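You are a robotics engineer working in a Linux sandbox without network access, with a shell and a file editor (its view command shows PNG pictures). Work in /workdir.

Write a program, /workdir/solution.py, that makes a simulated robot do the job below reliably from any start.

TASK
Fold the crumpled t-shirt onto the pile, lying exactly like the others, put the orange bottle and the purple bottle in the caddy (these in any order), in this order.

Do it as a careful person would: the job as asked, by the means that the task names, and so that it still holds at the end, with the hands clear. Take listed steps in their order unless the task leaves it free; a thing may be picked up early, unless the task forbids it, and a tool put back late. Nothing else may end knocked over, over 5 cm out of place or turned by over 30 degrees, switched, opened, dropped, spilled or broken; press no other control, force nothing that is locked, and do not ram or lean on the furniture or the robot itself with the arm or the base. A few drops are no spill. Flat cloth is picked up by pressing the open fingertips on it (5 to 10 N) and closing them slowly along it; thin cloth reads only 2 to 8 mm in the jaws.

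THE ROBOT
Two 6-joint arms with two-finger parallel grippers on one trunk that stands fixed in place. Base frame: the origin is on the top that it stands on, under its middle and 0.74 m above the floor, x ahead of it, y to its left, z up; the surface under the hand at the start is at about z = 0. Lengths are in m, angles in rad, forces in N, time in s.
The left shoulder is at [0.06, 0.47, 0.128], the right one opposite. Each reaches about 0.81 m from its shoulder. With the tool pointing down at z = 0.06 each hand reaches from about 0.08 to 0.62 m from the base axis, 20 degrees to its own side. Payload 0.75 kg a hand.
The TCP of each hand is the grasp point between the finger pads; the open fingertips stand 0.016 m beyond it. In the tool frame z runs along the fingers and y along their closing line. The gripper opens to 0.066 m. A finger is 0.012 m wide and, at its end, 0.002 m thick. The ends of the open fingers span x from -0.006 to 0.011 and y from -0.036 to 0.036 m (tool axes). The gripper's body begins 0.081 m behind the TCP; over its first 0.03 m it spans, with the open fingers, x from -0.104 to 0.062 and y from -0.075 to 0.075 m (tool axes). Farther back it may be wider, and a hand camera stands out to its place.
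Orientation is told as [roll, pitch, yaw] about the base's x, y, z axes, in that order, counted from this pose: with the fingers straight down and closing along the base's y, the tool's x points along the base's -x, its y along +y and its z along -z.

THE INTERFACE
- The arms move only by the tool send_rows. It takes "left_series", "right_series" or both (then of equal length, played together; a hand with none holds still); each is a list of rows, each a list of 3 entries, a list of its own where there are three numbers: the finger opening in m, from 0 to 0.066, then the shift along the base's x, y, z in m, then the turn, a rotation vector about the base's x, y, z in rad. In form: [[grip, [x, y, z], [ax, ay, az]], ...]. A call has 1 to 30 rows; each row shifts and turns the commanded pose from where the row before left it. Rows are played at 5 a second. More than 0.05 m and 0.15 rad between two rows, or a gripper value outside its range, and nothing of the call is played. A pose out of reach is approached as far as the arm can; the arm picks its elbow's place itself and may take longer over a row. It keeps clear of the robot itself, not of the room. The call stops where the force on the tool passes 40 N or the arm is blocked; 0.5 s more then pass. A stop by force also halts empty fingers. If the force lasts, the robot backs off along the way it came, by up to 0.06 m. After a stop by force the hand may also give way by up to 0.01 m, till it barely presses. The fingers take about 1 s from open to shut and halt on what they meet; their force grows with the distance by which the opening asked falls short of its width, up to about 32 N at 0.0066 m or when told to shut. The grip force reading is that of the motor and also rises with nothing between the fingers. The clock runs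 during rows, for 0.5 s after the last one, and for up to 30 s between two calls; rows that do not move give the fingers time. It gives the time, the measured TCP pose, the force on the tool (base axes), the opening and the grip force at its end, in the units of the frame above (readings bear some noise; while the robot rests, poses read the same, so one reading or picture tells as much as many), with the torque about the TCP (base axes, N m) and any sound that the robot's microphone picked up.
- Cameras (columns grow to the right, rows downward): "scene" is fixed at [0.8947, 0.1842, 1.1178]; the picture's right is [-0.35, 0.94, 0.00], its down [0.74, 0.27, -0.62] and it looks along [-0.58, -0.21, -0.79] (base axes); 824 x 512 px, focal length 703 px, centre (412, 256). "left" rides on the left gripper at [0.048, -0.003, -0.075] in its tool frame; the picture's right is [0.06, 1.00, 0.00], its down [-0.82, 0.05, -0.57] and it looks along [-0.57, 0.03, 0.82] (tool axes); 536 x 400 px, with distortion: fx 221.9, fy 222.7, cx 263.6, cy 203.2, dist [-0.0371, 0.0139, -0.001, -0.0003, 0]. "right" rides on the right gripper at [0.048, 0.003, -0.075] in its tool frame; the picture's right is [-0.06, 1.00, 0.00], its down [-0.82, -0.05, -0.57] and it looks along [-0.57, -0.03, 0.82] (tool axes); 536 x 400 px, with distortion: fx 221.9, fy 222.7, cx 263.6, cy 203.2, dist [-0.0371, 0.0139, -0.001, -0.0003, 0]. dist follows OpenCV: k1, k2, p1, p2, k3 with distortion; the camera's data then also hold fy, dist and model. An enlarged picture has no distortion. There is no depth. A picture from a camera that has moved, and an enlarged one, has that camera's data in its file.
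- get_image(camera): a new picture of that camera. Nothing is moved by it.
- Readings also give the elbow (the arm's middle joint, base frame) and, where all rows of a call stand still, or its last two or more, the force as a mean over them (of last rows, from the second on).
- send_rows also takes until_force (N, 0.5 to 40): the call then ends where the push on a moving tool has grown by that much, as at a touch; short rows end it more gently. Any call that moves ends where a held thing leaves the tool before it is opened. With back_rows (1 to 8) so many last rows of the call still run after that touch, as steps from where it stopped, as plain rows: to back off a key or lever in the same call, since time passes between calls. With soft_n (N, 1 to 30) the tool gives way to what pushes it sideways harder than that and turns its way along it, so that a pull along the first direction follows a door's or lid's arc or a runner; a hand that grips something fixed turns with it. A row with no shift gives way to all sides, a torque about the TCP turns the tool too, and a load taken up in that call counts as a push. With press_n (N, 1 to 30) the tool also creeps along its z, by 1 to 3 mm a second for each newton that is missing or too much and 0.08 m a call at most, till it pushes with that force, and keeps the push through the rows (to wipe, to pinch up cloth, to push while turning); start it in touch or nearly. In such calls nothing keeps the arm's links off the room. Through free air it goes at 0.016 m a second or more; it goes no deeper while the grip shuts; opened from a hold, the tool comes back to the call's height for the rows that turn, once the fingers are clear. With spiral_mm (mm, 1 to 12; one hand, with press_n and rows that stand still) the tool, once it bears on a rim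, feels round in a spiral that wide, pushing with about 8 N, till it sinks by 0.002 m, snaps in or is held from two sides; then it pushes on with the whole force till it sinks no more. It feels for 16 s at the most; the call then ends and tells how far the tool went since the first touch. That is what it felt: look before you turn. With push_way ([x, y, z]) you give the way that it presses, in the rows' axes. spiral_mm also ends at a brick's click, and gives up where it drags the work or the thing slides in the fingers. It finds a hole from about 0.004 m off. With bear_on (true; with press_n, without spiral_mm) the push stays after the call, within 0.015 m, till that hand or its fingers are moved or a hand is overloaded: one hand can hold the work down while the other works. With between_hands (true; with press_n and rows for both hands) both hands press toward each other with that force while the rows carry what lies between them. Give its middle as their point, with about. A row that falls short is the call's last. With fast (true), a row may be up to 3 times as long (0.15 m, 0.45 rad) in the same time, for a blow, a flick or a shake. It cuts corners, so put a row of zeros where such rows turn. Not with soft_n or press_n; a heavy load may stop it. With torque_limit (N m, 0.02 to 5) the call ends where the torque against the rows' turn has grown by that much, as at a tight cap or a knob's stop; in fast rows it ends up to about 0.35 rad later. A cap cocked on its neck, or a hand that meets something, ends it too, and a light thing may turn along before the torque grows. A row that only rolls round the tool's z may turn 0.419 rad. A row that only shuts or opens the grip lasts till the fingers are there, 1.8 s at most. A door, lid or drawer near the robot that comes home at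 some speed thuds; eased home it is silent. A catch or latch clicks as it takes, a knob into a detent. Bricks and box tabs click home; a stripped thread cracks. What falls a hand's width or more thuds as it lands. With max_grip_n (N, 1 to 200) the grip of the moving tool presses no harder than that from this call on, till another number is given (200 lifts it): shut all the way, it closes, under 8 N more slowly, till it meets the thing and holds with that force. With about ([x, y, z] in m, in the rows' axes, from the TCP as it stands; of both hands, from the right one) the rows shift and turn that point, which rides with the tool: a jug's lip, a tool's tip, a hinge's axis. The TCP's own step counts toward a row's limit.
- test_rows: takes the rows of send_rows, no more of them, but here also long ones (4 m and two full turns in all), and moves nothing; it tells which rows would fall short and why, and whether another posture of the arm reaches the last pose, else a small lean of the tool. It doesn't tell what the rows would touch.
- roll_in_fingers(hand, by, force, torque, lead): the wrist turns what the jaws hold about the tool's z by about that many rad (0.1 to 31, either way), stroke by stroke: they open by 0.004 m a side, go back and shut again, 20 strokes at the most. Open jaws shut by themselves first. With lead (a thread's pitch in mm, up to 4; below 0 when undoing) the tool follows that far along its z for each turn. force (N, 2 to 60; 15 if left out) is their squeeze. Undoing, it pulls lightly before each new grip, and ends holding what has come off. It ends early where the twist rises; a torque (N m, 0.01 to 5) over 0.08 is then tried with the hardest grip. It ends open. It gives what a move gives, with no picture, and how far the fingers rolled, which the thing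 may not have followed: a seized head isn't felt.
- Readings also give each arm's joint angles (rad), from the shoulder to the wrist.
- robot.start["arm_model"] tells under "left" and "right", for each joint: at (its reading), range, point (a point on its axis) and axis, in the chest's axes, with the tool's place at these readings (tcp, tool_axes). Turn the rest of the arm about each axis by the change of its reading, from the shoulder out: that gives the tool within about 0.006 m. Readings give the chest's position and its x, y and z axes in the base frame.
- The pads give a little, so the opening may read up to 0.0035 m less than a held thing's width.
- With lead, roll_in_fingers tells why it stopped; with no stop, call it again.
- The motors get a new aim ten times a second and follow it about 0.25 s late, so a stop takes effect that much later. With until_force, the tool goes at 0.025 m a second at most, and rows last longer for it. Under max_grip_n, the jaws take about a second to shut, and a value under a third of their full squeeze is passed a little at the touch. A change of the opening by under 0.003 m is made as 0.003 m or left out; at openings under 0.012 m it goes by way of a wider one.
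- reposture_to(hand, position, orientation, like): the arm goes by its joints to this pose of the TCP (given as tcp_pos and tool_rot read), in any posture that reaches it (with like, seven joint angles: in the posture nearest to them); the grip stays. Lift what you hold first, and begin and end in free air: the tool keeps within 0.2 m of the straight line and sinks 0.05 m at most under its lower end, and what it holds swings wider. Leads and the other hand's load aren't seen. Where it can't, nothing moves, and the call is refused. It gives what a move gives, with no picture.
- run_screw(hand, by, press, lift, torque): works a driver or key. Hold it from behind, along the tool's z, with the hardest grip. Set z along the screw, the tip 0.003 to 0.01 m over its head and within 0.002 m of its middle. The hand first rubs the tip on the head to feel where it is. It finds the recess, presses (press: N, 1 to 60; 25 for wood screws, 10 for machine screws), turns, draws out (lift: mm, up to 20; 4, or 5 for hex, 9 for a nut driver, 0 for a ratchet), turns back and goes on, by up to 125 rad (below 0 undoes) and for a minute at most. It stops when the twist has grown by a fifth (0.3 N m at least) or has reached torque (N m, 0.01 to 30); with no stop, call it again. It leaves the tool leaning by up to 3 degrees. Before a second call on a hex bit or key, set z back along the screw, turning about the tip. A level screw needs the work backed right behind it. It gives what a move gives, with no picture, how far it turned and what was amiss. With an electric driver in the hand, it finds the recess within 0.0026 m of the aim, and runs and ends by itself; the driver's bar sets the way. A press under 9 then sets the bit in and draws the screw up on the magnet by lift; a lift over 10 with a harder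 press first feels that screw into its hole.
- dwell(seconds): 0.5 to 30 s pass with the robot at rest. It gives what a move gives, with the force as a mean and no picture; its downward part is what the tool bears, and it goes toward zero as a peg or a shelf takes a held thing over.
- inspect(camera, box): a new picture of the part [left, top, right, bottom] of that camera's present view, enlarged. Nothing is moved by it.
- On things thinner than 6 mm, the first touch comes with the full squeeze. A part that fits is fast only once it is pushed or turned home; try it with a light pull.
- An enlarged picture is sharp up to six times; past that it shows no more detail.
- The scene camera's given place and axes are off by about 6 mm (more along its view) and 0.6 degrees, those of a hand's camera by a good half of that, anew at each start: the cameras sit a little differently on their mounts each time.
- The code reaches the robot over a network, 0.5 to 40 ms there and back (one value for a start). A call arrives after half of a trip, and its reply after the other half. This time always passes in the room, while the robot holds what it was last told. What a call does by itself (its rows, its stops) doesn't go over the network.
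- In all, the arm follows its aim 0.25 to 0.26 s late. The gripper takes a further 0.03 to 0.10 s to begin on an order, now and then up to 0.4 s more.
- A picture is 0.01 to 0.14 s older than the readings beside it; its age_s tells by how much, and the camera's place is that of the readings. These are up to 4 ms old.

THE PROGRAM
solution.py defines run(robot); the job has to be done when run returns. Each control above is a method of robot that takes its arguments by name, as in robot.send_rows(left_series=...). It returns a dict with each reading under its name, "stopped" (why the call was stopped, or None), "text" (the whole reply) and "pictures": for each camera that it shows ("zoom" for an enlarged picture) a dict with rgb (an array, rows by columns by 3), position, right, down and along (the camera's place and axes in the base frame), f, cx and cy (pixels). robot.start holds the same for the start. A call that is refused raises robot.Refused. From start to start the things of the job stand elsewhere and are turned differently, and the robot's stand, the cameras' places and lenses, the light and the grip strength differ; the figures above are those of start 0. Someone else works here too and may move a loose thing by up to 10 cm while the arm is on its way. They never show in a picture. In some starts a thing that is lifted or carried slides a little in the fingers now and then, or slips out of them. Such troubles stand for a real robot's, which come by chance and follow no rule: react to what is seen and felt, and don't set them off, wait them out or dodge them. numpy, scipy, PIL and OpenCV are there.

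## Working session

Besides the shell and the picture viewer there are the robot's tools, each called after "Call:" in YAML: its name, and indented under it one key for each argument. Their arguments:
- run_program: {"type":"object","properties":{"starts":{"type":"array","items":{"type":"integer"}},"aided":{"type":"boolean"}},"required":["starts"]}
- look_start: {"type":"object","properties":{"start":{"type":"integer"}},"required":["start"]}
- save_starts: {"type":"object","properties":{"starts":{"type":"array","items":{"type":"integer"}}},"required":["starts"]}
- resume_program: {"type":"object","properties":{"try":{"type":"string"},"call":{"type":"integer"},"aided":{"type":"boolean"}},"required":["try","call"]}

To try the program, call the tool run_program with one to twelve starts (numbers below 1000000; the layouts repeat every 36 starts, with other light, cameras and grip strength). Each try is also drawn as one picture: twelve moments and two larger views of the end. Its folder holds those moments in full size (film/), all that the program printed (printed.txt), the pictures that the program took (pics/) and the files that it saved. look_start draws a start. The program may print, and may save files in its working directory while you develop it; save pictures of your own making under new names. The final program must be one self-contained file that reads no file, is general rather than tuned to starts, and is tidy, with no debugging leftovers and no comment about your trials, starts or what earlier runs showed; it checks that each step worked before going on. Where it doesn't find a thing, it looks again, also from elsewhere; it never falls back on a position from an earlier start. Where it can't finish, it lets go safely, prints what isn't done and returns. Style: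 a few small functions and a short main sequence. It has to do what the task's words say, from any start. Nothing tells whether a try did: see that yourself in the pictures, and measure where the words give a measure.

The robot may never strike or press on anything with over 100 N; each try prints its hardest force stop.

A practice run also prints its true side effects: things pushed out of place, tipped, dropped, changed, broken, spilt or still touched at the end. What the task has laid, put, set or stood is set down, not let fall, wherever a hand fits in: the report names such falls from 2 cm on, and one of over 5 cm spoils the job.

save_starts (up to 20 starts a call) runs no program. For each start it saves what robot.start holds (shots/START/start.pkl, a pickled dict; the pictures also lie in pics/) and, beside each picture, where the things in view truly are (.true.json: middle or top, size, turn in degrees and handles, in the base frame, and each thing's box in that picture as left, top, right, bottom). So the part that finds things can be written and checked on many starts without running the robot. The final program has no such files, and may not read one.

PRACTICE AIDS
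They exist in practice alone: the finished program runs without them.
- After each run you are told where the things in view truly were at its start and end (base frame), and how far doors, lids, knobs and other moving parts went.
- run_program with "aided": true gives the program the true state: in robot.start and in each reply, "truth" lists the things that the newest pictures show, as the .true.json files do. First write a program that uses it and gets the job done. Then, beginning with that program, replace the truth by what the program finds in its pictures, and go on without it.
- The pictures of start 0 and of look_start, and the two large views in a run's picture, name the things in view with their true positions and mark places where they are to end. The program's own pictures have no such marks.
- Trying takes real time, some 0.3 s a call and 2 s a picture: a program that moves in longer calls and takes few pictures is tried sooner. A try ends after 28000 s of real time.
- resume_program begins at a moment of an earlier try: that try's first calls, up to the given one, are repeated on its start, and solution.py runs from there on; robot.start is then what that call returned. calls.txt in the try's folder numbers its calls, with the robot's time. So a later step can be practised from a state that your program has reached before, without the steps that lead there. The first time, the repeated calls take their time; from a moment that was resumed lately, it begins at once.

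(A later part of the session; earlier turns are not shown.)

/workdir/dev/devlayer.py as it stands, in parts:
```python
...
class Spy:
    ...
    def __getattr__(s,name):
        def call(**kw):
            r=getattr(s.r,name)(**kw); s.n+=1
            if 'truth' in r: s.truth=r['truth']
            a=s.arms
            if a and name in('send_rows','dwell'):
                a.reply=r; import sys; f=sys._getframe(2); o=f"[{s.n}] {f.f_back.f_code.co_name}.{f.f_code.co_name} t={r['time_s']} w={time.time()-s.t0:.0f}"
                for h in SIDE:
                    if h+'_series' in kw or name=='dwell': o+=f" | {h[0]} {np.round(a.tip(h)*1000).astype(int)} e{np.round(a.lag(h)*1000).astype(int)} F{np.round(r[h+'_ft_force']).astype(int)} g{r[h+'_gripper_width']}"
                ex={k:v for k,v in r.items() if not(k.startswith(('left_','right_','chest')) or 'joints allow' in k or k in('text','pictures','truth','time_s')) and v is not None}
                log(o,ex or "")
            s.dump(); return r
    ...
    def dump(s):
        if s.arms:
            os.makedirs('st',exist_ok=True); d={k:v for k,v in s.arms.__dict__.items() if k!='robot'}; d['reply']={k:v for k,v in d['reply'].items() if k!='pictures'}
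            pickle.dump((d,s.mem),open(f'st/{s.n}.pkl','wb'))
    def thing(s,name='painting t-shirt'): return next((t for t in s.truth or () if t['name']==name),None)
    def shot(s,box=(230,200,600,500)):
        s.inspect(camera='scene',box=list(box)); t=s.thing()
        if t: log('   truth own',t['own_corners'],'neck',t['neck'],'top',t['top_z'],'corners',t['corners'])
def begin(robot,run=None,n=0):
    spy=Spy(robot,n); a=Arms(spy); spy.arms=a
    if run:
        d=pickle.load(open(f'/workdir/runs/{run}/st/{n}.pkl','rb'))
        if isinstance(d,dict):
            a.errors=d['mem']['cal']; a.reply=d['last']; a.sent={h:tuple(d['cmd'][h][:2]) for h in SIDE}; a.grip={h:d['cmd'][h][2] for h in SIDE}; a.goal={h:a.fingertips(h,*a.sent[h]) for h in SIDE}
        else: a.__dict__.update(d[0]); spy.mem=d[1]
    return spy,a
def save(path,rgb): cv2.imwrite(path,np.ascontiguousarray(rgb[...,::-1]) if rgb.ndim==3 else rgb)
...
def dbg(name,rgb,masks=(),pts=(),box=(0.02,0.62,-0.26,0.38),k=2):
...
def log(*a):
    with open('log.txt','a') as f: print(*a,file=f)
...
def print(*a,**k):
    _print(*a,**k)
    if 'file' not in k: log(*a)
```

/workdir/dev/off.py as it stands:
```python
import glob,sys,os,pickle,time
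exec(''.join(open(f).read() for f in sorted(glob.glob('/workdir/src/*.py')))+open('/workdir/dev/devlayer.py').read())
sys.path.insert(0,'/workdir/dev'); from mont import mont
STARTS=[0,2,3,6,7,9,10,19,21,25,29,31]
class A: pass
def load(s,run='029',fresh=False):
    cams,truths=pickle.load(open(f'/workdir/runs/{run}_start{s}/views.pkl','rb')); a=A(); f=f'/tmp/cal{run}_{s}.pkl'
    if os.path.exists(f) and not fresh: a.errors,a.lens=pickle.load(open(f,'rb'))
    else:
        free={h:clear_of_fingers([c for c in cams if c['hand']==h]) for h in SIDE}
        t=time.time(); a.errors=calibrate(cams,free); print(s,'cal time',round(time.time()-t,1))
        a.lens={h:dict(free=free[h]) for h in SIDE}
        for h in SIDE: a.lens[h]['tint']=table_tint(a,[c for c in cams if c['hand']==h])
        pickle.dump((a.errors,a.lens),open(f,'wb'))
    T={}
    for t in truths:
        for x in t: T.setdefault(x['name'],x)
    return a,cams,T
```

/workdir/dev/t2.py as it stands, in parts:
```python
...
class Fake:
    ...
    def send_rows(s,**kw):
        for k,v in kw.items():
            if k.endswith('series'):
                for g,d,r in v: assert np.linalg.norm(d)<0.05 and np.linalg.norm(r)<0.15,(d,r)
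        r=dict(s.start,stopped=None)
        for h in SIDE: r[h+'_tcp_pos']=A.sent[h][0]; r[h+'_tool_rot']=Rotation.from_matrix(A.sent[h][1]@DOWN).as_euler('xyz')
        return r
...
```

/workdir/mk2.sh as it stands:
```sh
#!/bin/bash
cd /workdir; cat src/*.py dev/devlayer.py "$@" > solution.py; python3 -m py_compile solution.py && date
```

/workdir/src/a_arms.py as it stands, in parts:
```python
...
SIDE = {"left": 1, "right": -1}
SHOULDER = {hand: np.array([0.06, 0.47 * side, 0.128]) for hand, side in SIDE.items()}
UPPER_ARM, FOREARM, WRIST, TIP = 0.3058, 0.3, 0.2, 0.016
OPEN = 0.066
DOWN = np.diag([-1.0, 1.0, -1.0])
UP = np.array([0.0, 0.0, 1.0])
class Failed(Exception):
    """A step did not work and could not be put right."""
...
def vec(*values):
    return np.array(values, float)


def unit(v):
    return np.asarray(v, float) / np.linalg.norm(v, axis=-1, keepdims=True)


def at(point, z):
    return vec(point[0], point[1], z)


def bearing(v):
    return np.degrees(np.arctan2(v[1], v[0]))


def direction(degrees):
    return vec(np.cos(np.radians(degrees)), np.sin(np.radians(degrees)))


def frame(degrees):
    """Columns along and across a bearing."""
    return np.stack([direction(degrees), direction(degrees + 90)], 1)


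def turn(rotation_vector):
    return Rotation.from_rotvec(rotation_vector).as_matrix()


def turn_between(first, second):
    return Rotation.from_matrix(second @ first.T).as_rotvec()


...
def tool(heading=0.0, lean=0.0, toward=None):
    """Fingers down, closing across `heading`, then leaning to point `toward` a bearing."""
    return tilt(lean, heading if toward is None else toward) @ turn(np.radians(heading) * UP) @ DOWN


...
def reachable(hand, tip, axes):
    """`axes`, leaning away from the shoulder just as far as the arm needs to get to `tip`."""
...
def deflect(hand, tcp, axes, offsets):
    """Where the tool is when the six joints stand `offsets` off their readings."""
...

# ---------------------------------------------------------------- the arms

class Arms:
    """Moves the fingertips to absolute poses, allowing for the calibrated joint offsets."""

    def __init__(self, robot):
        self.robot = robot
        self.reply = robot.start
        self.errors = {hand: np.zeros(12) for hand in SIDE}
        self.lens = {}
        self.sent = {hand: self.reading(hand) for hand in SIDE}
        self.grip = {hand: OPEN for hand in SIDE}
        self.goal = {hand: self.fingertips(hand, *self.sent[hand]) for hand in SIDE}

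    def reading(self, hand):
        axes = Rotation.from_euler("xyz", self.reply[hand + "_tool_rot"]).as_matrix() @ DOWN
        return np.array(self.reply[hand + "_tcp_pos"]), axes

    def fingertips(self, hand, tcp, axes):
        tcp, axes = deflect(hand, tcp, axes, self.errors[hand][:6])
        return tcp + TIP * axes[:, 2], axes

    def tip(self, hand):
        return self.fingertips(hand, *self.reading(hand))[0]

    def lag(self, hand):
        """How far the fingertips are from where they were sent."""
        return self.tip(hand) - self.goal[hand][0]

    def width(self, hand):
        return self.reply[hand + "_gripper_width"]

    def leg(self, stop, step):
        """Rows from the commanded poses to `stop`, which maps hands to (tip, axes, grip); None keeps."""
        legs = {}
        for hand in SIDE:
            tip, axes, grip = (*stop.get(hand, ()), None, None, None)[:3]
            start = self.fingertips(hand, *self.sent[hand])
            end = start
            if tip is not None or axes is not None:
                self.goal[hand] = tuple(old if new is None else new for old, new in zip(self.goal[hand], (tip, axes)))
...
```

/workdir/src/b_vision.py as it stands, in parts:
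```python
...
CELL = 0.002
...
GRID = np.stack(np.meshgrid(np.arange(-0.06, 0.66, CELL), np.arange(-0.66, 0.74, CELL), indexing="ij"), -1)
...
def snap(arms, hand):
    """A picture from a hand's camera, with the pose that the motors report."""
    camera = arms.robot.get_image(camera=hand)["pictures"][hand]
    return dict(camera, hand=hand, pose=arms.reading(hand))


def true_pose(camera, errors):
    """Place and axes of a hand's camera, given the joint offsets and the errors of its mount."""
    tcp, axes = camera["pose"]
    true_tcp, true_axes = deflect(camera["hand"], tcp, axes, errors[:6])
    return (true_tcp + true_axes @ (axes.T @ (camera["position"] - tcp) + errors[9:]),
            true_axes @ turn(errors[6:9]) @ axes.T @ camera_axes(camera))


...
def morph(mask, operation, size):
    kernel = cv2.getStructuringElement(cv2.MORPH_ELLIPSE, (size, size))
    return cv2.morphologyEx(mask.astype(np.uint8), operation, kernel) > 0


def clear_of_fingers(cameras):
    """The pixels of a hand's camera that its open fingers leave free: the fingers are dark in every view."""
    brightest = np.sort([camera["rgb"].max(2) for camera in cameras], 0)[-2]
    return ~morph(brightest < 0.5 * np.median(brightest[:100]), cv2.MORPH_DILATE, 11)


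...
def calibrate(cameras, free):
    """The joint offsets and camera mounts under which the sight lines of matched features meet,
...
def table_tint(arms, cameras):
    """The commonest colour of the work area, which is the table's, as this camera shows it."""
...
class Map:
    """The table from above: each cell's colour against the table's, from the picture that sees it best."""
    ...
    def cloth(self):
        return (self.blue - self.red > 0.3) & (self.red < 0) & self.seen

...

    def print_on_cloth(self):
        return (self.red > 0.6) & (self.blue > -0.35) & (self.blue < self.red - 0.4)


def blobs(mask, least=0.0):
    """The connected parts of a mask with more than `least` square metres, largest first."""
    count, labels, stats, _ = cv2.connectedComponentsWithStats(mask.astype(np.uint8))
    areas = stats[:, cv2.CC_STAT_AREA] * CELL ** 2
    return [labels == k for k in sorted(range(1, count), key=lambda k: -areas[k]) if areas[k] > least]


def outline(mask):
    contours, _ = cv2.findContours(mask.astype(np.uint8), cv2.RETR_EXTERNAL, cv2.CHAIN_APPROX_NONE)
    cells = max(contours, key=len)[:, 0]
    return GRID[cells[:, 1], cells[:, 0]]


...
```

```bash
cd /workdir && python3 - <<'EOF'
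s=open('src/a_arms.py').read()
i=s.index('# ---------------------------------------------------------------- the arms')
s=s[:i]+'''# ---------------------------------------------------------------- the arms

class Arms:
    """Moves the fingertips to absolute poses, allowing for the calibrated joint offsets.

    Every move starts from the measured pose, so the lag of the soft joints never adds up."""

    def __init__(self, robot):
        self.robot = robot
        self.reply = robot.start
        self.errors = {hand: np.zeros(12) for hand in SIDE}
        self.lens = {}
        self.grip = dict.fromkeys(SIDE, OPEN)
        self.aim = {hand: self.reading(hand)[1] for hand in SIDE}

    def reading(self, hand):
        axes = Rotation.from_euler("xyz", self.reply[hand + "_tool_rot"]).as_matrix() @ DOWN
        return np.array(self.reply[hand + "_tcp_pos"]), axes

    def fingertips(self, hand, tcp, axes):
        tcp, axes = deflect(hand, tcp, axes, self.errors[hand][:6])
        return tcp + TIP * axes[:, 2], axes

    def tip(self, hand):
        return self.fingertips(hand, *self.reading(hand))[0]

    def width(self, hand):
        return self.reply[hand + "_gripper_width"]

    def motor_pose(self, hand, tip, axes):
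        """The pose that the motors report when the fingertips truly are at (tip, axes)."""
        pose = tip, axes
        for _ in range(5):
            true = self.fingertips(hand, *pose)
            pose = pose[0] + tip - true[0], turn(turn_between(true[1], axes)) @ pose[1]
        return pose

    def leg(self, poses, stop, step):
        """Rows from `poses`, which they update, to `stop`: hand -> (tip, axes, grip), None or left out to keep."""
        ways = {}
        for hand, pose in poses.items():
            tip, axes, grip = (*stop.get(hand, ()), None, None, None)[:3]
            start = end = self.fingertips(hand, *pose)
            self.aim[hand] = self.aim[hand] if axes is None else axes
            if tip is not None:
                end = tip, reachable(hand, tip, self.aim[hand])
            ways[hand] = *start, end[0] - start[0], turn_between(start[1], end[1]), self.grip[hand]
            self.grip[hand] = self.grip[hand] if grip is None else grip
        count = int(max(max(np.linalg.norm(way[2]) / step, np.linalg.norm(way[3]) / 0.13) for way in ways.values())) + 1
        rows = {hand: [] for hand in poses}
        for hand, (tip, axes, shift, rotation, grip) in ways.items():
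            for part in np.arange(1, count + 1) / count:
                old = poses[hand]
                if shift.any():
                    poses[hand] = self.motor_pose(hand, tip + shift * part, turn(rotation * part) @ axes)
                rows[hand].append([float(np.clip(grip + (self.grip[hand] - grip) * part, 0, OPEN)),
                                   (poses[hand][0] - old[0]).tolist(), turn_between(old[1], poses[hand][1]).tolist()])
        return rows

    def move(self, *stops, step=0.045, **options):
        """Goes through the stops in turn, `step` metres to a row; fails where the arms don't get through."""
        poses = {hand: self.reading(hand) for hand in SIDE if any(hand in stop for stop in stops)}
        legs = [self.leg(poses, stop, step) for stop in stops]
        rows = {hand + "_series": [row for leg in legs for row in leg[hand]] for hand in poses}
        for first in range(0, max(map(len, rows.values())), 30):
            self.reply = self.robot.send_rows(**{key: rows[key][first:first + 30] for key in rows}, **options)
            trouble = self.reply["stopped"] or [self.reply[key] for key in self.reply if "out of reach" in key]
            if trouble:
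                self.grip = {hand: self.grip[hand] and self.width(hand) for hand in SIDE}
                raise Failed(f"a move was cut short ({trouble})")

    def rise(self, hands, z):
        """Takes the hands straight up to z, if they are lower."""
        low = [hand for hand in hands if self.tip(hand)[2] < z - 0.02]
        if low:
            self.move({hand: (at(self.tip(hand), z),) for hand in low})

    def rest(self, hand):
        """Takes a hand back to its own side, out of the other one's way."""
        self.rise([hand], 0.2)
        self.move({hand: (vec(0.28, 0.06 + 0.36 * SIDE[hand], 0.25), tool(-30 * SIDE[hand]), OPEN)})
'''
open('src/a_arms.py','w').write(s)
s=open('src/b_vision.py').read()
s=s.replace('''    def print_on_cloth(self):''','''    def white(self):
        return (self.red > 0.08) & (self.red < 0.23) & (abs(self.blue) < 0.08) & (self.bright > 100)

    def orange(self):
        return (self.red > 0.33) & (self.blue < -0.5)

    def purple(self):
        return (self.red > 0.35) & (self.blue > 0.5)

    def print_on_cloth(self):''')
s=s.replace('''def blobs(mask''','''def votes(arms, cameras, z, test):
    """For each cell at height z, how many of the pictures pass a Map's test there, and how many show it."""
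    views = [Map(arms, [camera], z) for camera in cameras]
    return sum(test(view) & view.seen for view in views), sum(view.seen for view in views)


def near(point, radius):
    return np.linalg.norm(GRID - point[:2], axis=2) < radius


def outside(points, pose, size):
    """How far points lie outside a rectangle of this size at pose (x, y, bearing); negative inside."""
    return (abs((points - pose[:2]) @ frame(pose[2])) - size / 2).max(-1)


def blobs(mask''')
open('src/b_vision.py','w').write(s)
EOF
cat > src/c_finding.py <<'EOF'


# ---------------------------------------------------------------- finding things

BOARD, CADDY = vec(0.26, 0.21), vec(0.13, 0.085)
BOTTLE_RADIUS, BOTTLE_SHOULDER = 0.019, 0.06
SURVEY = [((0.23, 0.48, 0.33, 0, 0), (0.2, -0.25, 0.33, 0, 0)),
          ((0.36, 0.38, 0.21, -30, 0), (0.36, -0.36, 0.21, 30, 0)),
          ((0.19, 0.31, 0.27, -10, 0), (0.19, 0.08, 0.27, 0, 0)),
          ((0.19, 0.11, 0.27, 0, 0), (0.19, -0.12, 0.27, 10, 0)),
          ((0.31, 0.08, 0.24, 0, 0), (0.42, -0.17, 0.19, 0, 10)),
          ((0.42, 0.31, 0.19, 0, 10), (0.31, 0.06, 0.24, 0, 0)),
          ((0.32, 0.27, 0.29, -90, 13), (0.32, -0.11, 0.29, 90, 13)),
          ((0.17, 0.26, 0.22, -45, 10), (0.2, -0.34, 0.27, 70, 0))]


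def look(arms, **views):
    """Takes each named hand to its (x, y, z, heading, lean), and a picture from there."""
    arms.rise(views, 0.15)
    arms.move({hand: (vec(*view[:3]), tool(*view[3:]), OPEN) for hand, view in views.items()},
              dict.fromkeys(views, ()))
    return [snap(arms, hand) for hand in views]


def survey(arms):
    """Looks over the table with both hands and calibrates them on what they saw."""
    arms.rise(SIDE, 0.28)
    cameras = [camera for left, right in SURVEY for camera in look(arms, left=left, right=right)]
    own = {hand: [camera for camera in cameras if camera["hand"] == hand] for hand in SIDE}
    arms.lens = {hand: {"free": clear_of_fingers(own[hand])} for hand in SIDE}
    arms.errors = calibrate(cameras, {hand: arms.lens[hand]["free"] for hand in SIDE})
    for hand in SIDE:
        arms.lens[hand]["tint"] = table_tint(arms, own[hand])
    return cameras


def shirts_in(arms, cameras):
    """The middles of the crumpled shirt and of the pile, which lies to its left."""
    blue, seen = votes(arms, cameras, 0.02, lambda view: view.cloth() | view.print_on_cloth())
    found = [GRID[blob].mean(0) for blob in blobs(morph((blue > 0.6 * seen) & (blue > 1), cv2.MORPH_OPEN, 5), 0.01)]
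    if len(found) < 2:
        raise Failed("the shirt and the pile are not both to be seen")
    return sorted(found[:2], key=lambda middle: middle[1])


def fit_board(arms, cameras, middle):
    """The pose (x, y, bearing of the long side) of the board under the pile, from its edges on the table."""
    edges = []
    for camera in cameras:
        view = Map(arms, [camera], 0.006)
        board = morph(view.board() & near(middle, 0.2) & ~near(SHOULDER["left"], 0.11), cv2.MORPH_OPEN, 2)
        edges.append(GRID[board & morph(view.table() & ~view.board(), cv2.MORPH_DILATE, 3)])
    edges = np.vstack(edges)
    fits = [least_squares(lambda pose: outside(edges, pose, BOARD - CELL), [*middle[:2], angle],
                          loss="cauchy", f_scale=0.003, x_scale=[1, 1, 500])
            for angle in (-30, -15, 0, 15, 30) if len(edges) > 40]
    best = min(fits, key=lambda fit: fit.cost, default=None)
    return best.x if best and np.median(abs(best.fun)) < 0.003 and np.hypot(*best.x[:2] - middle[:2]) < 0.06 else None


def find_board(arms, guess):
    """The board's pose and two pictures of it from above, taken with the left hand."""
    for height in (0.31, 0.36, 0.33):
        cameras = []
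        for aside in (-0.075, 0.075):
            place = guess[:2] + frame(guess[2]) @ vec(-0.12, aside)
            cameras += look(arms, left=(max(place[0], 0.17), place[1], height, guess[2], 0))
        blue, seen = votes(arms, cameras, 0.05, lambda view: view.cloth() | view.print_on_cloth())
        middles = [GRID[blob].mean(0) for blob in blobs((blue > 0) & (blue == seen), 0.015)]
        for middle in sorted(middles, key=lambda middle: np.hypot(*middle - guess[:2])):
            pose = fit_board(arms, cameras, middle)
            if pose is not None and np.hypot(*pose[:2] - guess[:2]) < 0.05:
                return pose, cameras
            if pose is not None:
                guess = pose
                break
    raise Failed("the pile's board is not to be seen")


def extent(arms, cameras, board, z):
    """The lowest and highest (along, across), in the board's axes, of the blue cloth at height z over it."""
    blue, seen = votes(arms, cameras, z, lambda view: view.cloth() | view.print_on_cloth())
    found = blobs(morph((blue > 0) & (blue == seen), cv2.MORPH_CLOSE, 7) & (outside(GRID, board, BOARD) < 0.06), 0.01)
    if not found:
        raise Failed("no shirt is to be seen on the board")
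    cells = (GRID[binary_fill_holes(found[0])] - board[:2]) @ frame(board[2])
    return np.percentile(cells, [0.7, 99.3], axis=0) + [[-0.003], [0.003]]


def fit_caddy(arms, cameras):
    """The pose of the caddy: where white walls lie just inside its rim's outline and none just outside."""
    white, seen = votes(arms, cameras, 0.04, Map.white)
    score = np.where(seen > 0, white / np.maximum(seen, 1), 0).astype(np.float32)
    offsets, fits = GRID[:101, :101] - GRID[50, 50], []
    for angle in np.arange(-90, 90, 3.0):
        gap = outside(offsets, vec(0, 0, angle), CADDY)
        walls, around = (gap > -0.01) & (gap <= 0), (gap > 0) & (gap < 0.01)
        match = cv2.filter2D(score, -1, walls / walls.sum() - around / around.sum(), borderType=cv2.BORDER_CONSTANT)
        match[GRID[..., 1] > 0.05] = 0
        fits.append((match.max(), *GRID[np.unravel_index(match.argmax(), match.shape)], angle))
    best = max(fits)
    return vec(*best[1:]) if best[0] > 0.35 else None


def spot_bottle(arms, cameras, colour):
    """Roughly where the bottle of this colour stands: where most of the pictures show its colour."""
    painted, seen = votes(arms, cameras, 0.045, getattr(Map, colour))
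    share = cv2.GaussianBlur(painted / (seen + 1.0), (0, 0), 0.012 / CELL) * (GRID[..., 0] < 0.58)
    return GRID[np.unravel_index(share.argmax(), share.shape)] if share.max() > 0.1 else None


def fit_bottle(arms, camera, colour):
    """Where a standing bottle has the outline that this picture shows in its colour."""
    view = Map(arms, [camera], 0)
    found = blobs(morph(getattr(view, colour)() & view.seen, cv2.MORPH_CLOSE, 15) & (GRID[..., 0] < 0.6), 0.0004)
    if not found:
        return None
    eye = true_pose(camera, arms.errors[camera["hand"]])[0]
    ways = direction(np.arange(0, 360, 15))
    reach = ((GRID[found[0]] - eye[:2]) @ ways).max(0) + CELL / 2

    def gaps(place):
        ring = (place - eye[:2]) @ ways + BOTTLE_RADIUS
        return np.maximum(ring, ring * eye[2] / (eye[2] - BOTTLE_SHOULDER)) - reach

    return least_squares(gaps, GRID[found[0]].mean(0), loss="soft_l1", f_scale=0.001).x


def shirt_outline(arms, middle, aside=0.19, z=0.005):
    """The outline of the loose shirt, seen by both hands from its two sides."""
    for height in (0.29, 0.35):
        cameras = look(arms, **{hand: (max(middle[0], 0.2), middle[1] + side * aside, height, -90 * side, 13)
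                                for hand, side in SIDE.items()})
        view = Map(arms, cameras, z)
        found = [shirt for shirt in garments(view) if abs(GRID[shirt][:, 1].mean() - middle[1]) < 0.15]
        if found:
            return outline(found[0])
    raise Failed("the shirt is not to be seen")
EOF
cat > src/d_board.py <<'EOF'


# ---------------------------------------------------------------- sliding the pile

GYRATION = 0.13


def push_board(arms, pose, goal):
    """Slides the board along one arc from pose to goal, with both open fingertips against an edge."""
    chord, turned = goal[:2] - pose[:2], goal[2] - pose[2]
    side = max((-90, 0, 90, 180), key=lambda side: chord @ direction(pose[2] + turned / 2 + side))
    ahead, aside = chord @ frame(pose[2] + turned / 2 + side)
    depth = BOARD[side // 90 % 2] / 2
    room = BOARD.sum() / 2 - depth - 0.045
    offset = np.clip(-(GYRATION ** 2 * np.radians(turned) + depth * aside) / ahead, -room, room)

    def stop(part, gap, z):
        angle = pose[2] + turned * part + side
        centre = pose[:2] + frame(turned * (part - 1) / 2) @ chord * part
        heading = angle if -135 < angle < 45 else angle - 180
        return {"left": (at(centre + frame(angle) @ vec(-depth - gap, offset), z), tool(heading, 22, angle), OPEN)}

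    arms.move(stop(0, 0.045, 0.16), stop(0, 0.025, 0.06), stop(0, 0.025, 0.015))
    arms.move(stop(0, 0.025, 0.003), {"left": ()}, step=0.008, press_n=4)
    arms.move(*[stop(part, -0.002, arms.tip("left")[2]) for part in np.linspace(0, 1, 7)], step=0.014, press_n=4)
    arms.move(stop(1, 0.025, 0.025), stop(1, 0.05, 0.17))


def slide_pile(arms, pose, goal, slack):
    """Pushes the board till it is within `slack` of the goal; gives its pose and pictures of it."""
    for _ in range(3):
        push_board(arms, pose, goal)
        pose, cameras = find_board(arms, goal)
        if np.hypot(*pose[:2] - goal[:2]) < slack:
            return pose, cameras
    raise Failed("the pile does not slide to where it should be")


def dock_for(board, edge):
    """A pose of the board right beside the folded shirt, where both hands reach over the pile."""
    angle = np.clip(board[2], -8, 0)
    y = edge + 0.018 + BOARD[1] / 2 - BOARD[0] / 2 * np.sin(np.radians(angle))
    course = (angle + board[2]) / 2
    least, most = board[0] + (board[1] - y) * np.tan(np.radians([course - 13, course + 13]))
    return vec(np.clip(0.295, least, most), y, angle)
EOF
cat > src/e_bottles.py <<'EOF'


# ---------------------------------------------------------------- the bottles

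GRASP_HEIGHT = 0.036
OVERVIEW = [(0.22, -0.22, 0.33, 0, 0), (0.3, -0.38, 0.3, 20, 0), (0.2, -0.36, 0.28, 70, 0)]


def overview(arms):
    return [camera for view in OVERVIEW for camera in look(arms, right=view)]


def hover_over_bottle(arms, colour, guess, heading):
    """Brings the right hand over the bottle, following it if it is not where it was; gives its place."""
    for _ in range(5):
        guess = spot_bottle(arms, overview(arms), colour) if guess is None else guess
        if guess is None:
            break
        place = fit_bottle(arms, *look(arms, right=(*guess, 0.135, heading, 0)), colour)
        if place is not None and np.hypot(*place - guess) < 0.015:
            return place
        guess = place
    raise Failed(f"the {colour} bottle is not to be seen")


def holds_bottle(arms):
    return abs(arms.width("right") - 2 * BOTTLE_RADIUS) < 0.007


def pick_bottle(arms, colour, guess, heading):
    for _ in range(3):
        guess = hover_over_bottle(arms, colour, guess, heading)
        arms.move({"right": (at(guess, 0.105),)})
        arms.move({"right": (at(guess, GRASP_HEIGHT),)}, step=0.025)
        arms.move({"right": (at(guess, GRASP_HEIGHT),)}, {"right": (None, None, 0)})
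        if holds_bottle(arms):
            return
        arms.move({"right": (None, None, OPEN)})
    raise Failed(f"the {colour} bottle can't be gripped")


def set_bottle_down(arms, place, floor):
    """Lowers the bottle till it stands, and lets go."""
    arms.move({"right": (at(place, floor + GRASP_HEIGHT + 0.006),)}, step=0.02)
    arms.move({"right": (at(place, floor + GRASP_HEIGHT),)}, *[{"right": ()}] * 3, step=0.006, press_n=3)
    arms.move({"right": (None, None, 0.056)})
    arms.move({"right": (at(arms.tip("right"), 0.15),)}, step=0.03)


def clear_heading(place, others):
    """The heading at which the open fingers stay farthest from the other things."""
    def clearance(heading):
        fingers = place + np.outer([-0.045, 0.045], direction(heading + 90))
        return min(0.07, np.linalg.norm(fingers[:, None] - others, axis=2).min()) - abs(heading - 25) / 5000
    return max(range(-50, 110, 10), key=clearance)


def rim(caddy):
    return GRID[abs(outside(GRID, caddy, CADDY)) < CELL / 2]


def bare_table(arms, cameras):
    """How far each cell is from anything that is not bare table top."""
    table, seen = votes(arms, cameras, 0, Map.table)
    return cv2.distanceTransform(morph(table > 0, cv2.MORPH_CLOSE, 7).astype(np.uint8), cv2.DIST_L2, 5) * CELL


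def make_room(arms, cameras, bottles, caddy, limit):
    """Stands the bottles that are left of y = limit aside, to the right of it; updates their places."""
    room = bare_table(arms, cameras)
    for colour in sorted(bottles, key=lambda colour: bottles[colour][1]):
        if bottles[colour][1] < limit:
            continue
        other, = (bottles[name] for name in bottles if name != colour)
        clear = np.minimum(room, np.minimum(outside(GRID, caddy, CADDY), np.linalg.norm(GRID - other, axis=2) - 0.03))
        merit = np.minimum(clear, 0.07) - 0.05 * np.linalg.norm(GRID - bottles[colour], axis=2)
        merit[(GRID[..., 1] > limit - 0.02) | (GRID[..., 0] < 0.24)] = -1
        spot = GRID[np.unravel_index(merit.argmax(), merit.shape)]
        obstacles = np.vstack([rim(caddy), other])
        pick_bottle(arms, colour, bottles[colour], clear_heading(bottles[colour], obstacles))
        way = np.linspace(arms.tip("right")[:2], spot, 40)
        height = 0.145 if np.linalg.norm(way[:, None] - obstacles, axis=2).min() < 0.06 else 0.07
        arms.move({"right": (at(way[0], height + 0.01),)},
                  {"right": (at(spot, height + 0.01), tool(clear_heading(spot, obstacles)))}, step=0.035)
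        set_bottle_down(arms, spot, 0)
        bottles[colour] = spot


def find_caddy(arms, guess):
    """The caddy's pose, from two pictures taken over it."""
    for _ in range(3):
        cameras = overview(arms) if guess is None else [
            camera for heading in (5, 75)
            for camera in look(arms, right=(*guess[:2] - 0.045 * direction(heading), 0.22, heading, 0))]
        pose = fit_caddy(arms, cameras)
        if pose is not None and guess is not None and np.hypot(*pose[:2] - guess[:2]) < 0.04:
            return pose
        guess = pose
    raise Failed("the caddy is not to be seen")


def stow_bottle(arms, colour, bottles, caddy, end):
    """Stands a bottle in one end (+1 or -1) of the caddy."""
    caddy = find_caddy(arms, caddy)
    heading = (caddy[2] + 55) % 180 - 55
    slot = caddy[:2] + end * 0.029 * direction(heading)
    other, = (bottles[name] for name in bottles if name != colour)
    pick_bottle(arms, colour, bottles[colour], clear_heading(bottles[colour], np.vstack([rim(caddy), other])))
    way = np.linspace(arms.tip("right")[:2], slot, 40)
    height = 0.15 if np.linalg.norm(way - other, axis=1).min() < 0.055 else 0.105
    arms.move({"right": (at(way[0], height),)})
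    arms.move({"right": (at(slot, height), tool(heading))}, step=0.035)
    arms.move({"right": (at(slot, 0.095),)}, {"right": ()})
    snap(arms, "right")
    set_bottle_down(arms, slot, 0.004)
    bottles[colour] = hover_over_bottle(arms, colour, slot, heading)
    if outside(bottles[colour], caddy, CADDY) > -0.012:
        raise Failed(f"the {colour} bottle is not in the caddy")
    return caddy
EOF
cat > src/f_shirt.py <<'EOF'


# ---------------------------------------------------------------- the shirt

def holding(arms, hands=SIDE):
    if any(arms.width(hand) < 0.0007 for hand in hands):
        raise Failed("the cloth is not in the fingers")


def pinch(arms, grips, opening, z=0.003):
    """Presses the open fingertips on the cloth and closes them along it; grips: hand -> (place, axes)."""
    def stop(height):
        return {hand: (at(place, z + height), axes, opening) for hand, (place, axes) in grips.items()}

    still = dict.fromkeys(grips, ())
    arms.move(stop(0.14), stop(0.05), stop(0.012))
    arms.move(stop(0.001), step=0.008)
    arms.move(still, still, still, dict.fromkeys(grips, (None, None, 0)), press_n=7)
    holding(arms, grips)


def fold_over(arms, ends, rise, sweep):
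    """Carries what the hands hold in an arc to `ends`, lets go and strokes it out flat."""
    starts = {hand: arms.tip(hand) for hand in ends}
    ways = {hand: at(ends[hand] - starts[hand], 0) for hand in ends}
    arms.move(*[{hand: (starts[hand] + (ends[hand] + 0.012 * UP - starts[hand]) * (1 - np.cos(angle)) / 2
                        + UP * np.sin(angle) * rise,) for hand in ends}
                for angle in np.radians([25, 50, 75, 90, 90, 110, 135, 160, 180])], step=0.025)
    holding(arms, ends)
    arms.move({hand: (ends[hand],) for hand in ends}, dict.fromkeys(ends, (None, None, 0.02)))
    arms.move({hand: (ends[hand] + unit(ways[hand]) * sweep,) for hand in ends}, step=0.012)
    arms.move({hand: (ends[hand] + unit(ways[hand]) * sweep + 0.1 * UP,) for hand in ends})


def abreast(lane, half, x, z):
    return {hand: (vec(x, lane + side * half, z),) for hand, side in SIDE.items()}


def spread_by_cuffs(arms, heap, lane):
    """Lifts the heap by its two farthest tips, the cuffs, and lays the body out flat, hem to the robot."""
    edge = shirt_outline(arms, heap)
    spans = np.linalg.norm(edge[:, None] - edge, axis=2)
    right, left = sorted(edge[list(np.unravel_index(spans.argmax(), spans.shape))], key=lambda tip: tip[1])
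    angle = bearing(left - right)
    left, right = left + frame(angle) @ vec(-0.026, 0.022), right + frame(angle) @ vec(0.027, 0.008)
    headings = {"left": angle - 180, "right": bearing(right - SHOULDER["right"][:2])}
    pinch(arms, {"left": (left, tool(headings["left"])), "right": (right, tool(headings["right"]))}, 0.036)

    def stop(part, half, z):
        middle = (left + right) / 2 * (1 - part) + vec(0.24, lane) * part
        return {hand: (at(middle + side * half * direction(angle + (90 - angle) * part), z),
                       tool(headings[hand] + (90 - angle) * part)) for hand, side in SIDE.items()}

    arms.move(stop(0, 0.11, 0.07), stop(0.5, 0.175, 0.2), stop(1, 0.21, 0.34), stop(1, 0.22, 0.38), step=0.035)
    holding(arms)
    arms.move(abreast(lane, 0.21, 0.09, 0.31), *[dict.fromkeys(SIDE, ())] * 2, step=0.03)
    arms.move(*[abreast(lane, 0.21, *place) for place in ((0.09, 0.27), (0.17, 0.18), (0.3, 0.07), (0.37, 0.015))],
              step=0.025)
    holding(arms)
    arms.move(dict.fromkeys(SIDE, (None, None, 0.03)))


def corner(edge, towards):
    return edge[(edge @ direction(towards)).argmax()]


def lay_face_down(arms, lane):
    """Lifts the shirt by the corners of its hem, lays it down at full length and turns those corners in."""
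    edge = shirt_outline(arms, vec(0.3, lane), 0.23)
    hem = edge[edge[:, 0] < edge[:, 0].min() + 0.07]
    corners = {hand: corner(hem, 135 * side) for hand, side in SIDE.items()}
    width = np.hypot(*corners["left"] - corners["right"])
    if not 0.24 < width < 0.34:
        raise Failed("the hem does not lie open")
    pinch(arms, {hand: (corners[hand] + vec(0.013, -0.006 * side), tool()) for hand, side in SIDE.items()}, 0.04)
    half = 0.138
    arms.move(*[abreast(lane, half, *place) for place in
                ((0.15, 0.08), (0.25, 0.22), (0.38, 0.33), (0.46, 0.44), (0.52, 0.45))],
              *[dict.fromkeys(SIDE, ())] * 3, step=0.04)
    holding(arms)
    arms.move(*[abreast(lane, half, *place) for place in
                ((0.51, 0.4), (0.43, 0.31), (0.3, 0.19), (0.17, 0.07), (0.115, 0.02))], step=0.03)
    arms.move(abreast(lane, half, 0.11, 0.012))
    for hand, side in SIDE.items():
        fold_over(arms, {hand: vec(0.112, lane + side * 0.05, 0.012)}, 0.08, 0.02)
        arms.move({hand: (vec(0.25, lane + side * 0.23, 0.17),)})


def shirt_axis(edge):
    """The middle of the collar's tips and the bearing from the hem to it, of a shirt lying at full length."""
    far, close = (edge[abs(edge[:, 0] - end) < 0.035] for end in (edge[:, 0].max(), edge[:, 0].min()))
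    collar, hem = (vec(part[:, 0].mean(), (part[:, 1].min() + part[:, 1].max()) / 2) for part in (far, close))
    return vec(edge[:, 0].max(), collar[1]), bearing(collar - hem)


def fold_sleeves(arms, lane, width):
    edge = shirt_outline(arms, vec(0.32, lane), 0.24)
    collar, angle = shirt_axis(edge)
    local = (edge - collar) @ frame(angle)
    level = local[abs(local[:, 0] + 0.125) < 0.008, 1]
    out = {hand: (side * level).max() - 0.015 for hand, side in SIDE.items()}
    pinch(arms, {hand: (collar + frame(angle) @ vec(-0.125, side * out[hand]), tool(angle))
                 for hand, side in SIDE.items()}, 0.032)
    for (hand, side), z in zip(SIDE.items(), (0.015, 0.02)):
        end = collar + frame(angle) @ vec(-0.12, side * (width + 0.01 - out[hand]))
        fold_over(arms, {hand: at(end, z)}, 0.09, 0.035)
        arms.move({hand: (vec(0.32, lane + side * 0.23, 0.17),)})


def near_corners(edge, inset, least_half):
    """Two places just inside the end of the shirt that is nearest to the robot, `inset` from its sides."""
    end = edge[edge[:, 0] < np.percentile(edge[:, 0], 5) + 0.035]
    middle, half = (end[:, 1].max() + end[:, 1].min()) / 2, max(np.ptp(end[:, 1]) / 2 - inset, least_half)
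    lines = {hand: middle + side * half for hand, side in SIDE.items()}
    return {hand: vec(end[abs(end[:, 1] - y) < 0.012, 0].min() + 0.012, y) for hand, y in lines.items()}, half


def halve(arms, lane):
    """Folds the hem over onto the shoulders."""
    edge = shirt_outline(arms, vec(0.32, lane), 0.17)
    collar, angle = shirt_axis(edge)
    grips, half = near_corners(edge, 0.016, 0.064)
    pinch(arms, {hand: (np.maximum(grips[hand], (0.11, -1)), tool(-90 * side, 25)) for hand, side in SIDE.items()},
          0.04, 0.007)
    fold_over(arms, {hand: at(collar + frame(angle) @ vec(-0.06, side * half), 0.022) for hand, side in SIDE.items()},
              0.16, 0.02)


def lay_on_pile(arms, grips, half, pile, angle, top):
    """Lifts the folded shirt by the corners of its fold and lays it on the pile, collar first and face up."""
    pinch(arms, {hand: (grips[hand], tool(-90 * side, 24)) for hand, side in SIDE.items()}, 0.045, 0.009)
    arms.move(*[{hand: (at(grips[hand] + vec(ahead, 0), z),) for hand in SIDE}
                for ahead, z in ((0.015, 0.07), (0.06, 0.17), (0.1, 0.25), (0.1, top + 0.28))], step=0.03)
    holding(arms)

    def stop(along, up):
        return {hand: (at(pile + frame(angle) @ vec(along, side * half), top + up), tool(angle - 90 * side, 24))
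                for hand, side in SIDE.items()}

    arms.move(stop(-0.13, 0.26), *[dict.fromkeys(SIDE, ())] * 2, step=0.03)
    holding(arms)
    arms.move(*[stop(*place) for place in ((-0.13, 0.22), (-0.1, 0.195), (-0.045, 0.145), (0.015, 0.09))], step=0.025)
    arms.move(stop(0.058, 0.045), stop(0.08, 0.025), step=0.02)
    arms.move(stop(0.08, 0.025), dict.fromkeys(SIDE, (None, None, 0.03)))
    arms.move(stop(0.1, 0.035), stop(0.11, 0.13), step=0.02)
EOF
cat > dev/e27.py <<'EOF'
_so=shirt_outline
def shirt_outline(arms,middle,aside=0.19,z=0.005):
    global _gm
    e=_so(arms,middle,aside,z); spy=arms.robot; v=_gm
    m=np.zeros(GRID.shape[:2],np.uint8); cv2.fillPoly(m,[np.round((e-GRID[0,0])/CELL).astype(np.int32)[:,::-1]],1)
    dbg(f'top{spy.n:03d}.png',v.rgb,[m],box=(0.02,0.62,-0.28,0.38)); t=spy.thing()
    if t: log('   truth',t['own_corners'],'neck',t['neck'],'top',t['top_z'],'corners',t['corners'])
    return e
_g=garments
def garments(v):
    global _gm
    _gm=v; return _g(v)
def run(robot):
    spy,arms=begin(robot); M=spy.mem
    try:
        cams=survey(arms); pickle.dump((cams,[spy.truth]+[robot.start.get('truth')]),open('views.pkl','wb'))
        heap,pile=shirts_in(arms,cams); caddy=fit_caddy(arms,cams); bottles={c:spot_bottle(arms,cams,c) for c in('orange','purple')}
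        r=rim(caddy); lane=max(0.03,(r[:,1]+np.where(r[:,0]<0.29,0.175,0.22)).max())
        print('>',heap,pile,caddy,bottles,round(lane,3)); M.update(heap=heap,pile=pile,caddy=caddy,bottles=bottles,lane=lane)
        make_room(arms,cams,bottles,caddy,lane-0.33)
        spread_by_cuffs(arms,heap,lane)
        lay_face_down(arms,lane)
        fold_sleeves(arms,lane,0.189)
        halve(arms,lane)
        edge=shirt_outline(arms,vec(0.36,lane),0.16,0.012); grips,half=near_corners(edge,0.02,0.064); M.update(edge=edge,grips=grips,half=half)
        arms.rest('right'); home,cams=find_board(arms,vec(*pile,0)); dock=dock_for(home,edge[edge[:,0]<0.44,1].max()); M.update(home=home,dock=dock)
        board,cams=slide_pile(arms,home,dock,0.035); box=extent(arms,cams,board,0.04); M.update(board=board,box=box); print('> board',home,dock,board,box.ravel())
        lay_on_pile(arms,grips,half,board[:2]+frame(board[2])@box.mean(0),board[2],0.05)
        arms.rest('right'); board,cams=find_board(arms,board); print('> laid',extent(arms,cams,board,0.07).ravel()); spy.shot((430,220,730,470))
        dbg(f'top{spy.n:03d}.png',Map(arms,cams,0.07).rgb,box=(0.1,0.54,0.04,0.48),k=3)
        slide_pile(arms,board,home,0.03); arms.rest('left')
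        for c,end in(('orange',1),('purple',-1)): caddy=stow_bottle(arms,c,bottles,caddy,end)
        arms.rest('right')
    except Failed as e: print('FAILED',spy.n,str(e)[:300])
EOF
python3 - <<'EOF'
s=open('/workdir/dev/devlayer.py').read()
s=s.replace("e{np.round(a.lag(h)*1000).astype(int)} ","")
i=s.index("        if isinstance(d,dict):"); j=s.index("    return spy,a")
s=s[:i]+"        a.__dict__.update(d[0]); spy.mem=d[1]; a.reply=robot.start if 'left_tcp_pos' in robot.start else a.reply\n"+s[j:]
s=s.replace("{f.f_back.f_code.co_name}.{f.f_code.co_name}","{f.f_back.f_code.co_name}.{f.f_code.co_name}:{f.f_lineno}")
open('/workdir/dev/devlayer.py','w').write(s)
EOF
./mk2.sh dev/e27.py; cat > /tmp/a.py <<'EOF'
exec(open('/workdir/dev/off.py').read())
for run,s in [('030',s) for s in(3,4,5,17)]+[('029',s) for s in STARTS]:
    a,cams,T=load(s,run); t=time.time()
    heap,pile=shirts_in(a,cams); caddy=fit_caddy(a,cams); b={c:spot_bottle(a,cams,c) for c in('orange','purple')}
    g=lambda n:vec(*T[n]['centre'][:2]) if n in T else vec(np.nan,np.nan); r=rim(caddy); lane=max(0.03,(r[:,1]+np.where(r[:,0]<0.29,0.175,0.22)).max())
    print(s,*[((x-g(n))*1000).round() for x,n in((heap,'painting t-shirt'),(pile,'shirt board'),(caddy[:2],'caddy'),(b['orange'],'orange bottle'),(b['purple'],'purple bottle'))],(caddy[2]-T['caddy']['yaw']+90)%180-90,round(lane,3),round(time.time()-t,1))
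EOF
python3 /tmp/a.py; rm -f log.txt
```

```text
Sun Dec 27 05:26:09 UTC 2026
3 [2. 5.] [6. 4.] [6. 4.] [1. 0.] [4. 4.] 0.0 0.03 3.0
4 [2. 1.] [12.  7.] [1. 1.] [3. 1.] [ 4. -2.] 1.0 0.03 2.9
5 [-2.  3.] [ 8. 10.] [4. 3.] [3. 2.] [2. 6.] 0.0 0.03 3.0
17 [-1.  2.] [7. 6.] [-6.  1.] [-9.  3.] [-6. -6.] -1.0 0.03 3.0
0 [1. 2.] [-2.  2.] [-1.  0.] [ -3. -10.] [ 2. -8.] 0.0 0.106 2.3
2 [ 2. -3.] [13.  3.] [-3. -6.] [-6. -7.] [ -6. -14.] -1.0 0.03 2.3
3 [2. 4.] [2. 8.] [6. 6.] [1. 0.] [4. 6.] 0.0 0.03 2.4
6 [ 7. -0.] [8. 9.] [5. 0.] [  7. -14.] [ 3. -2.] 2.0 0.03 2.3
7 [8. 3.] [14.  7.] [4. 4.] [4. 2.] [ 7. -5.] 0.0 0.072 2.3
9 [-3. -2.] [ 4. -1.] [-3.  1.] [-5. -8.] [-8. -2.] -1.0 0.03 2.4
10 [ 6. -3.] [16.  6.] [ 5. -5.] [ 2. -6.] [  8. -13.] 0.0 0.082 2.3
19 [-5.  5.] [-16.   2.] [-7.  5.] [-12.   6.] [-4. -3.] -1.0 0.03 2.4
21 [-3.  3.] [-3. 11.] [-5.  0.] [-8.  1.] [-2. -1.] -1.0 0.05 2.3
25 [6. 4.] [7. 8.] [10.  8.] [ 4. -4.] [3. 3.] 2.0 0.03 2.4
29 [1. 1.] [12.  8.] [-1.  0.] [  3. -15.] [-4. -4.] -1.0 0.03 2.3
31 [-2.  2.] [-0.  9.] [-5.  2.] [-2. -9.] [-8.  2.] 1.0 0.092 2.4
```

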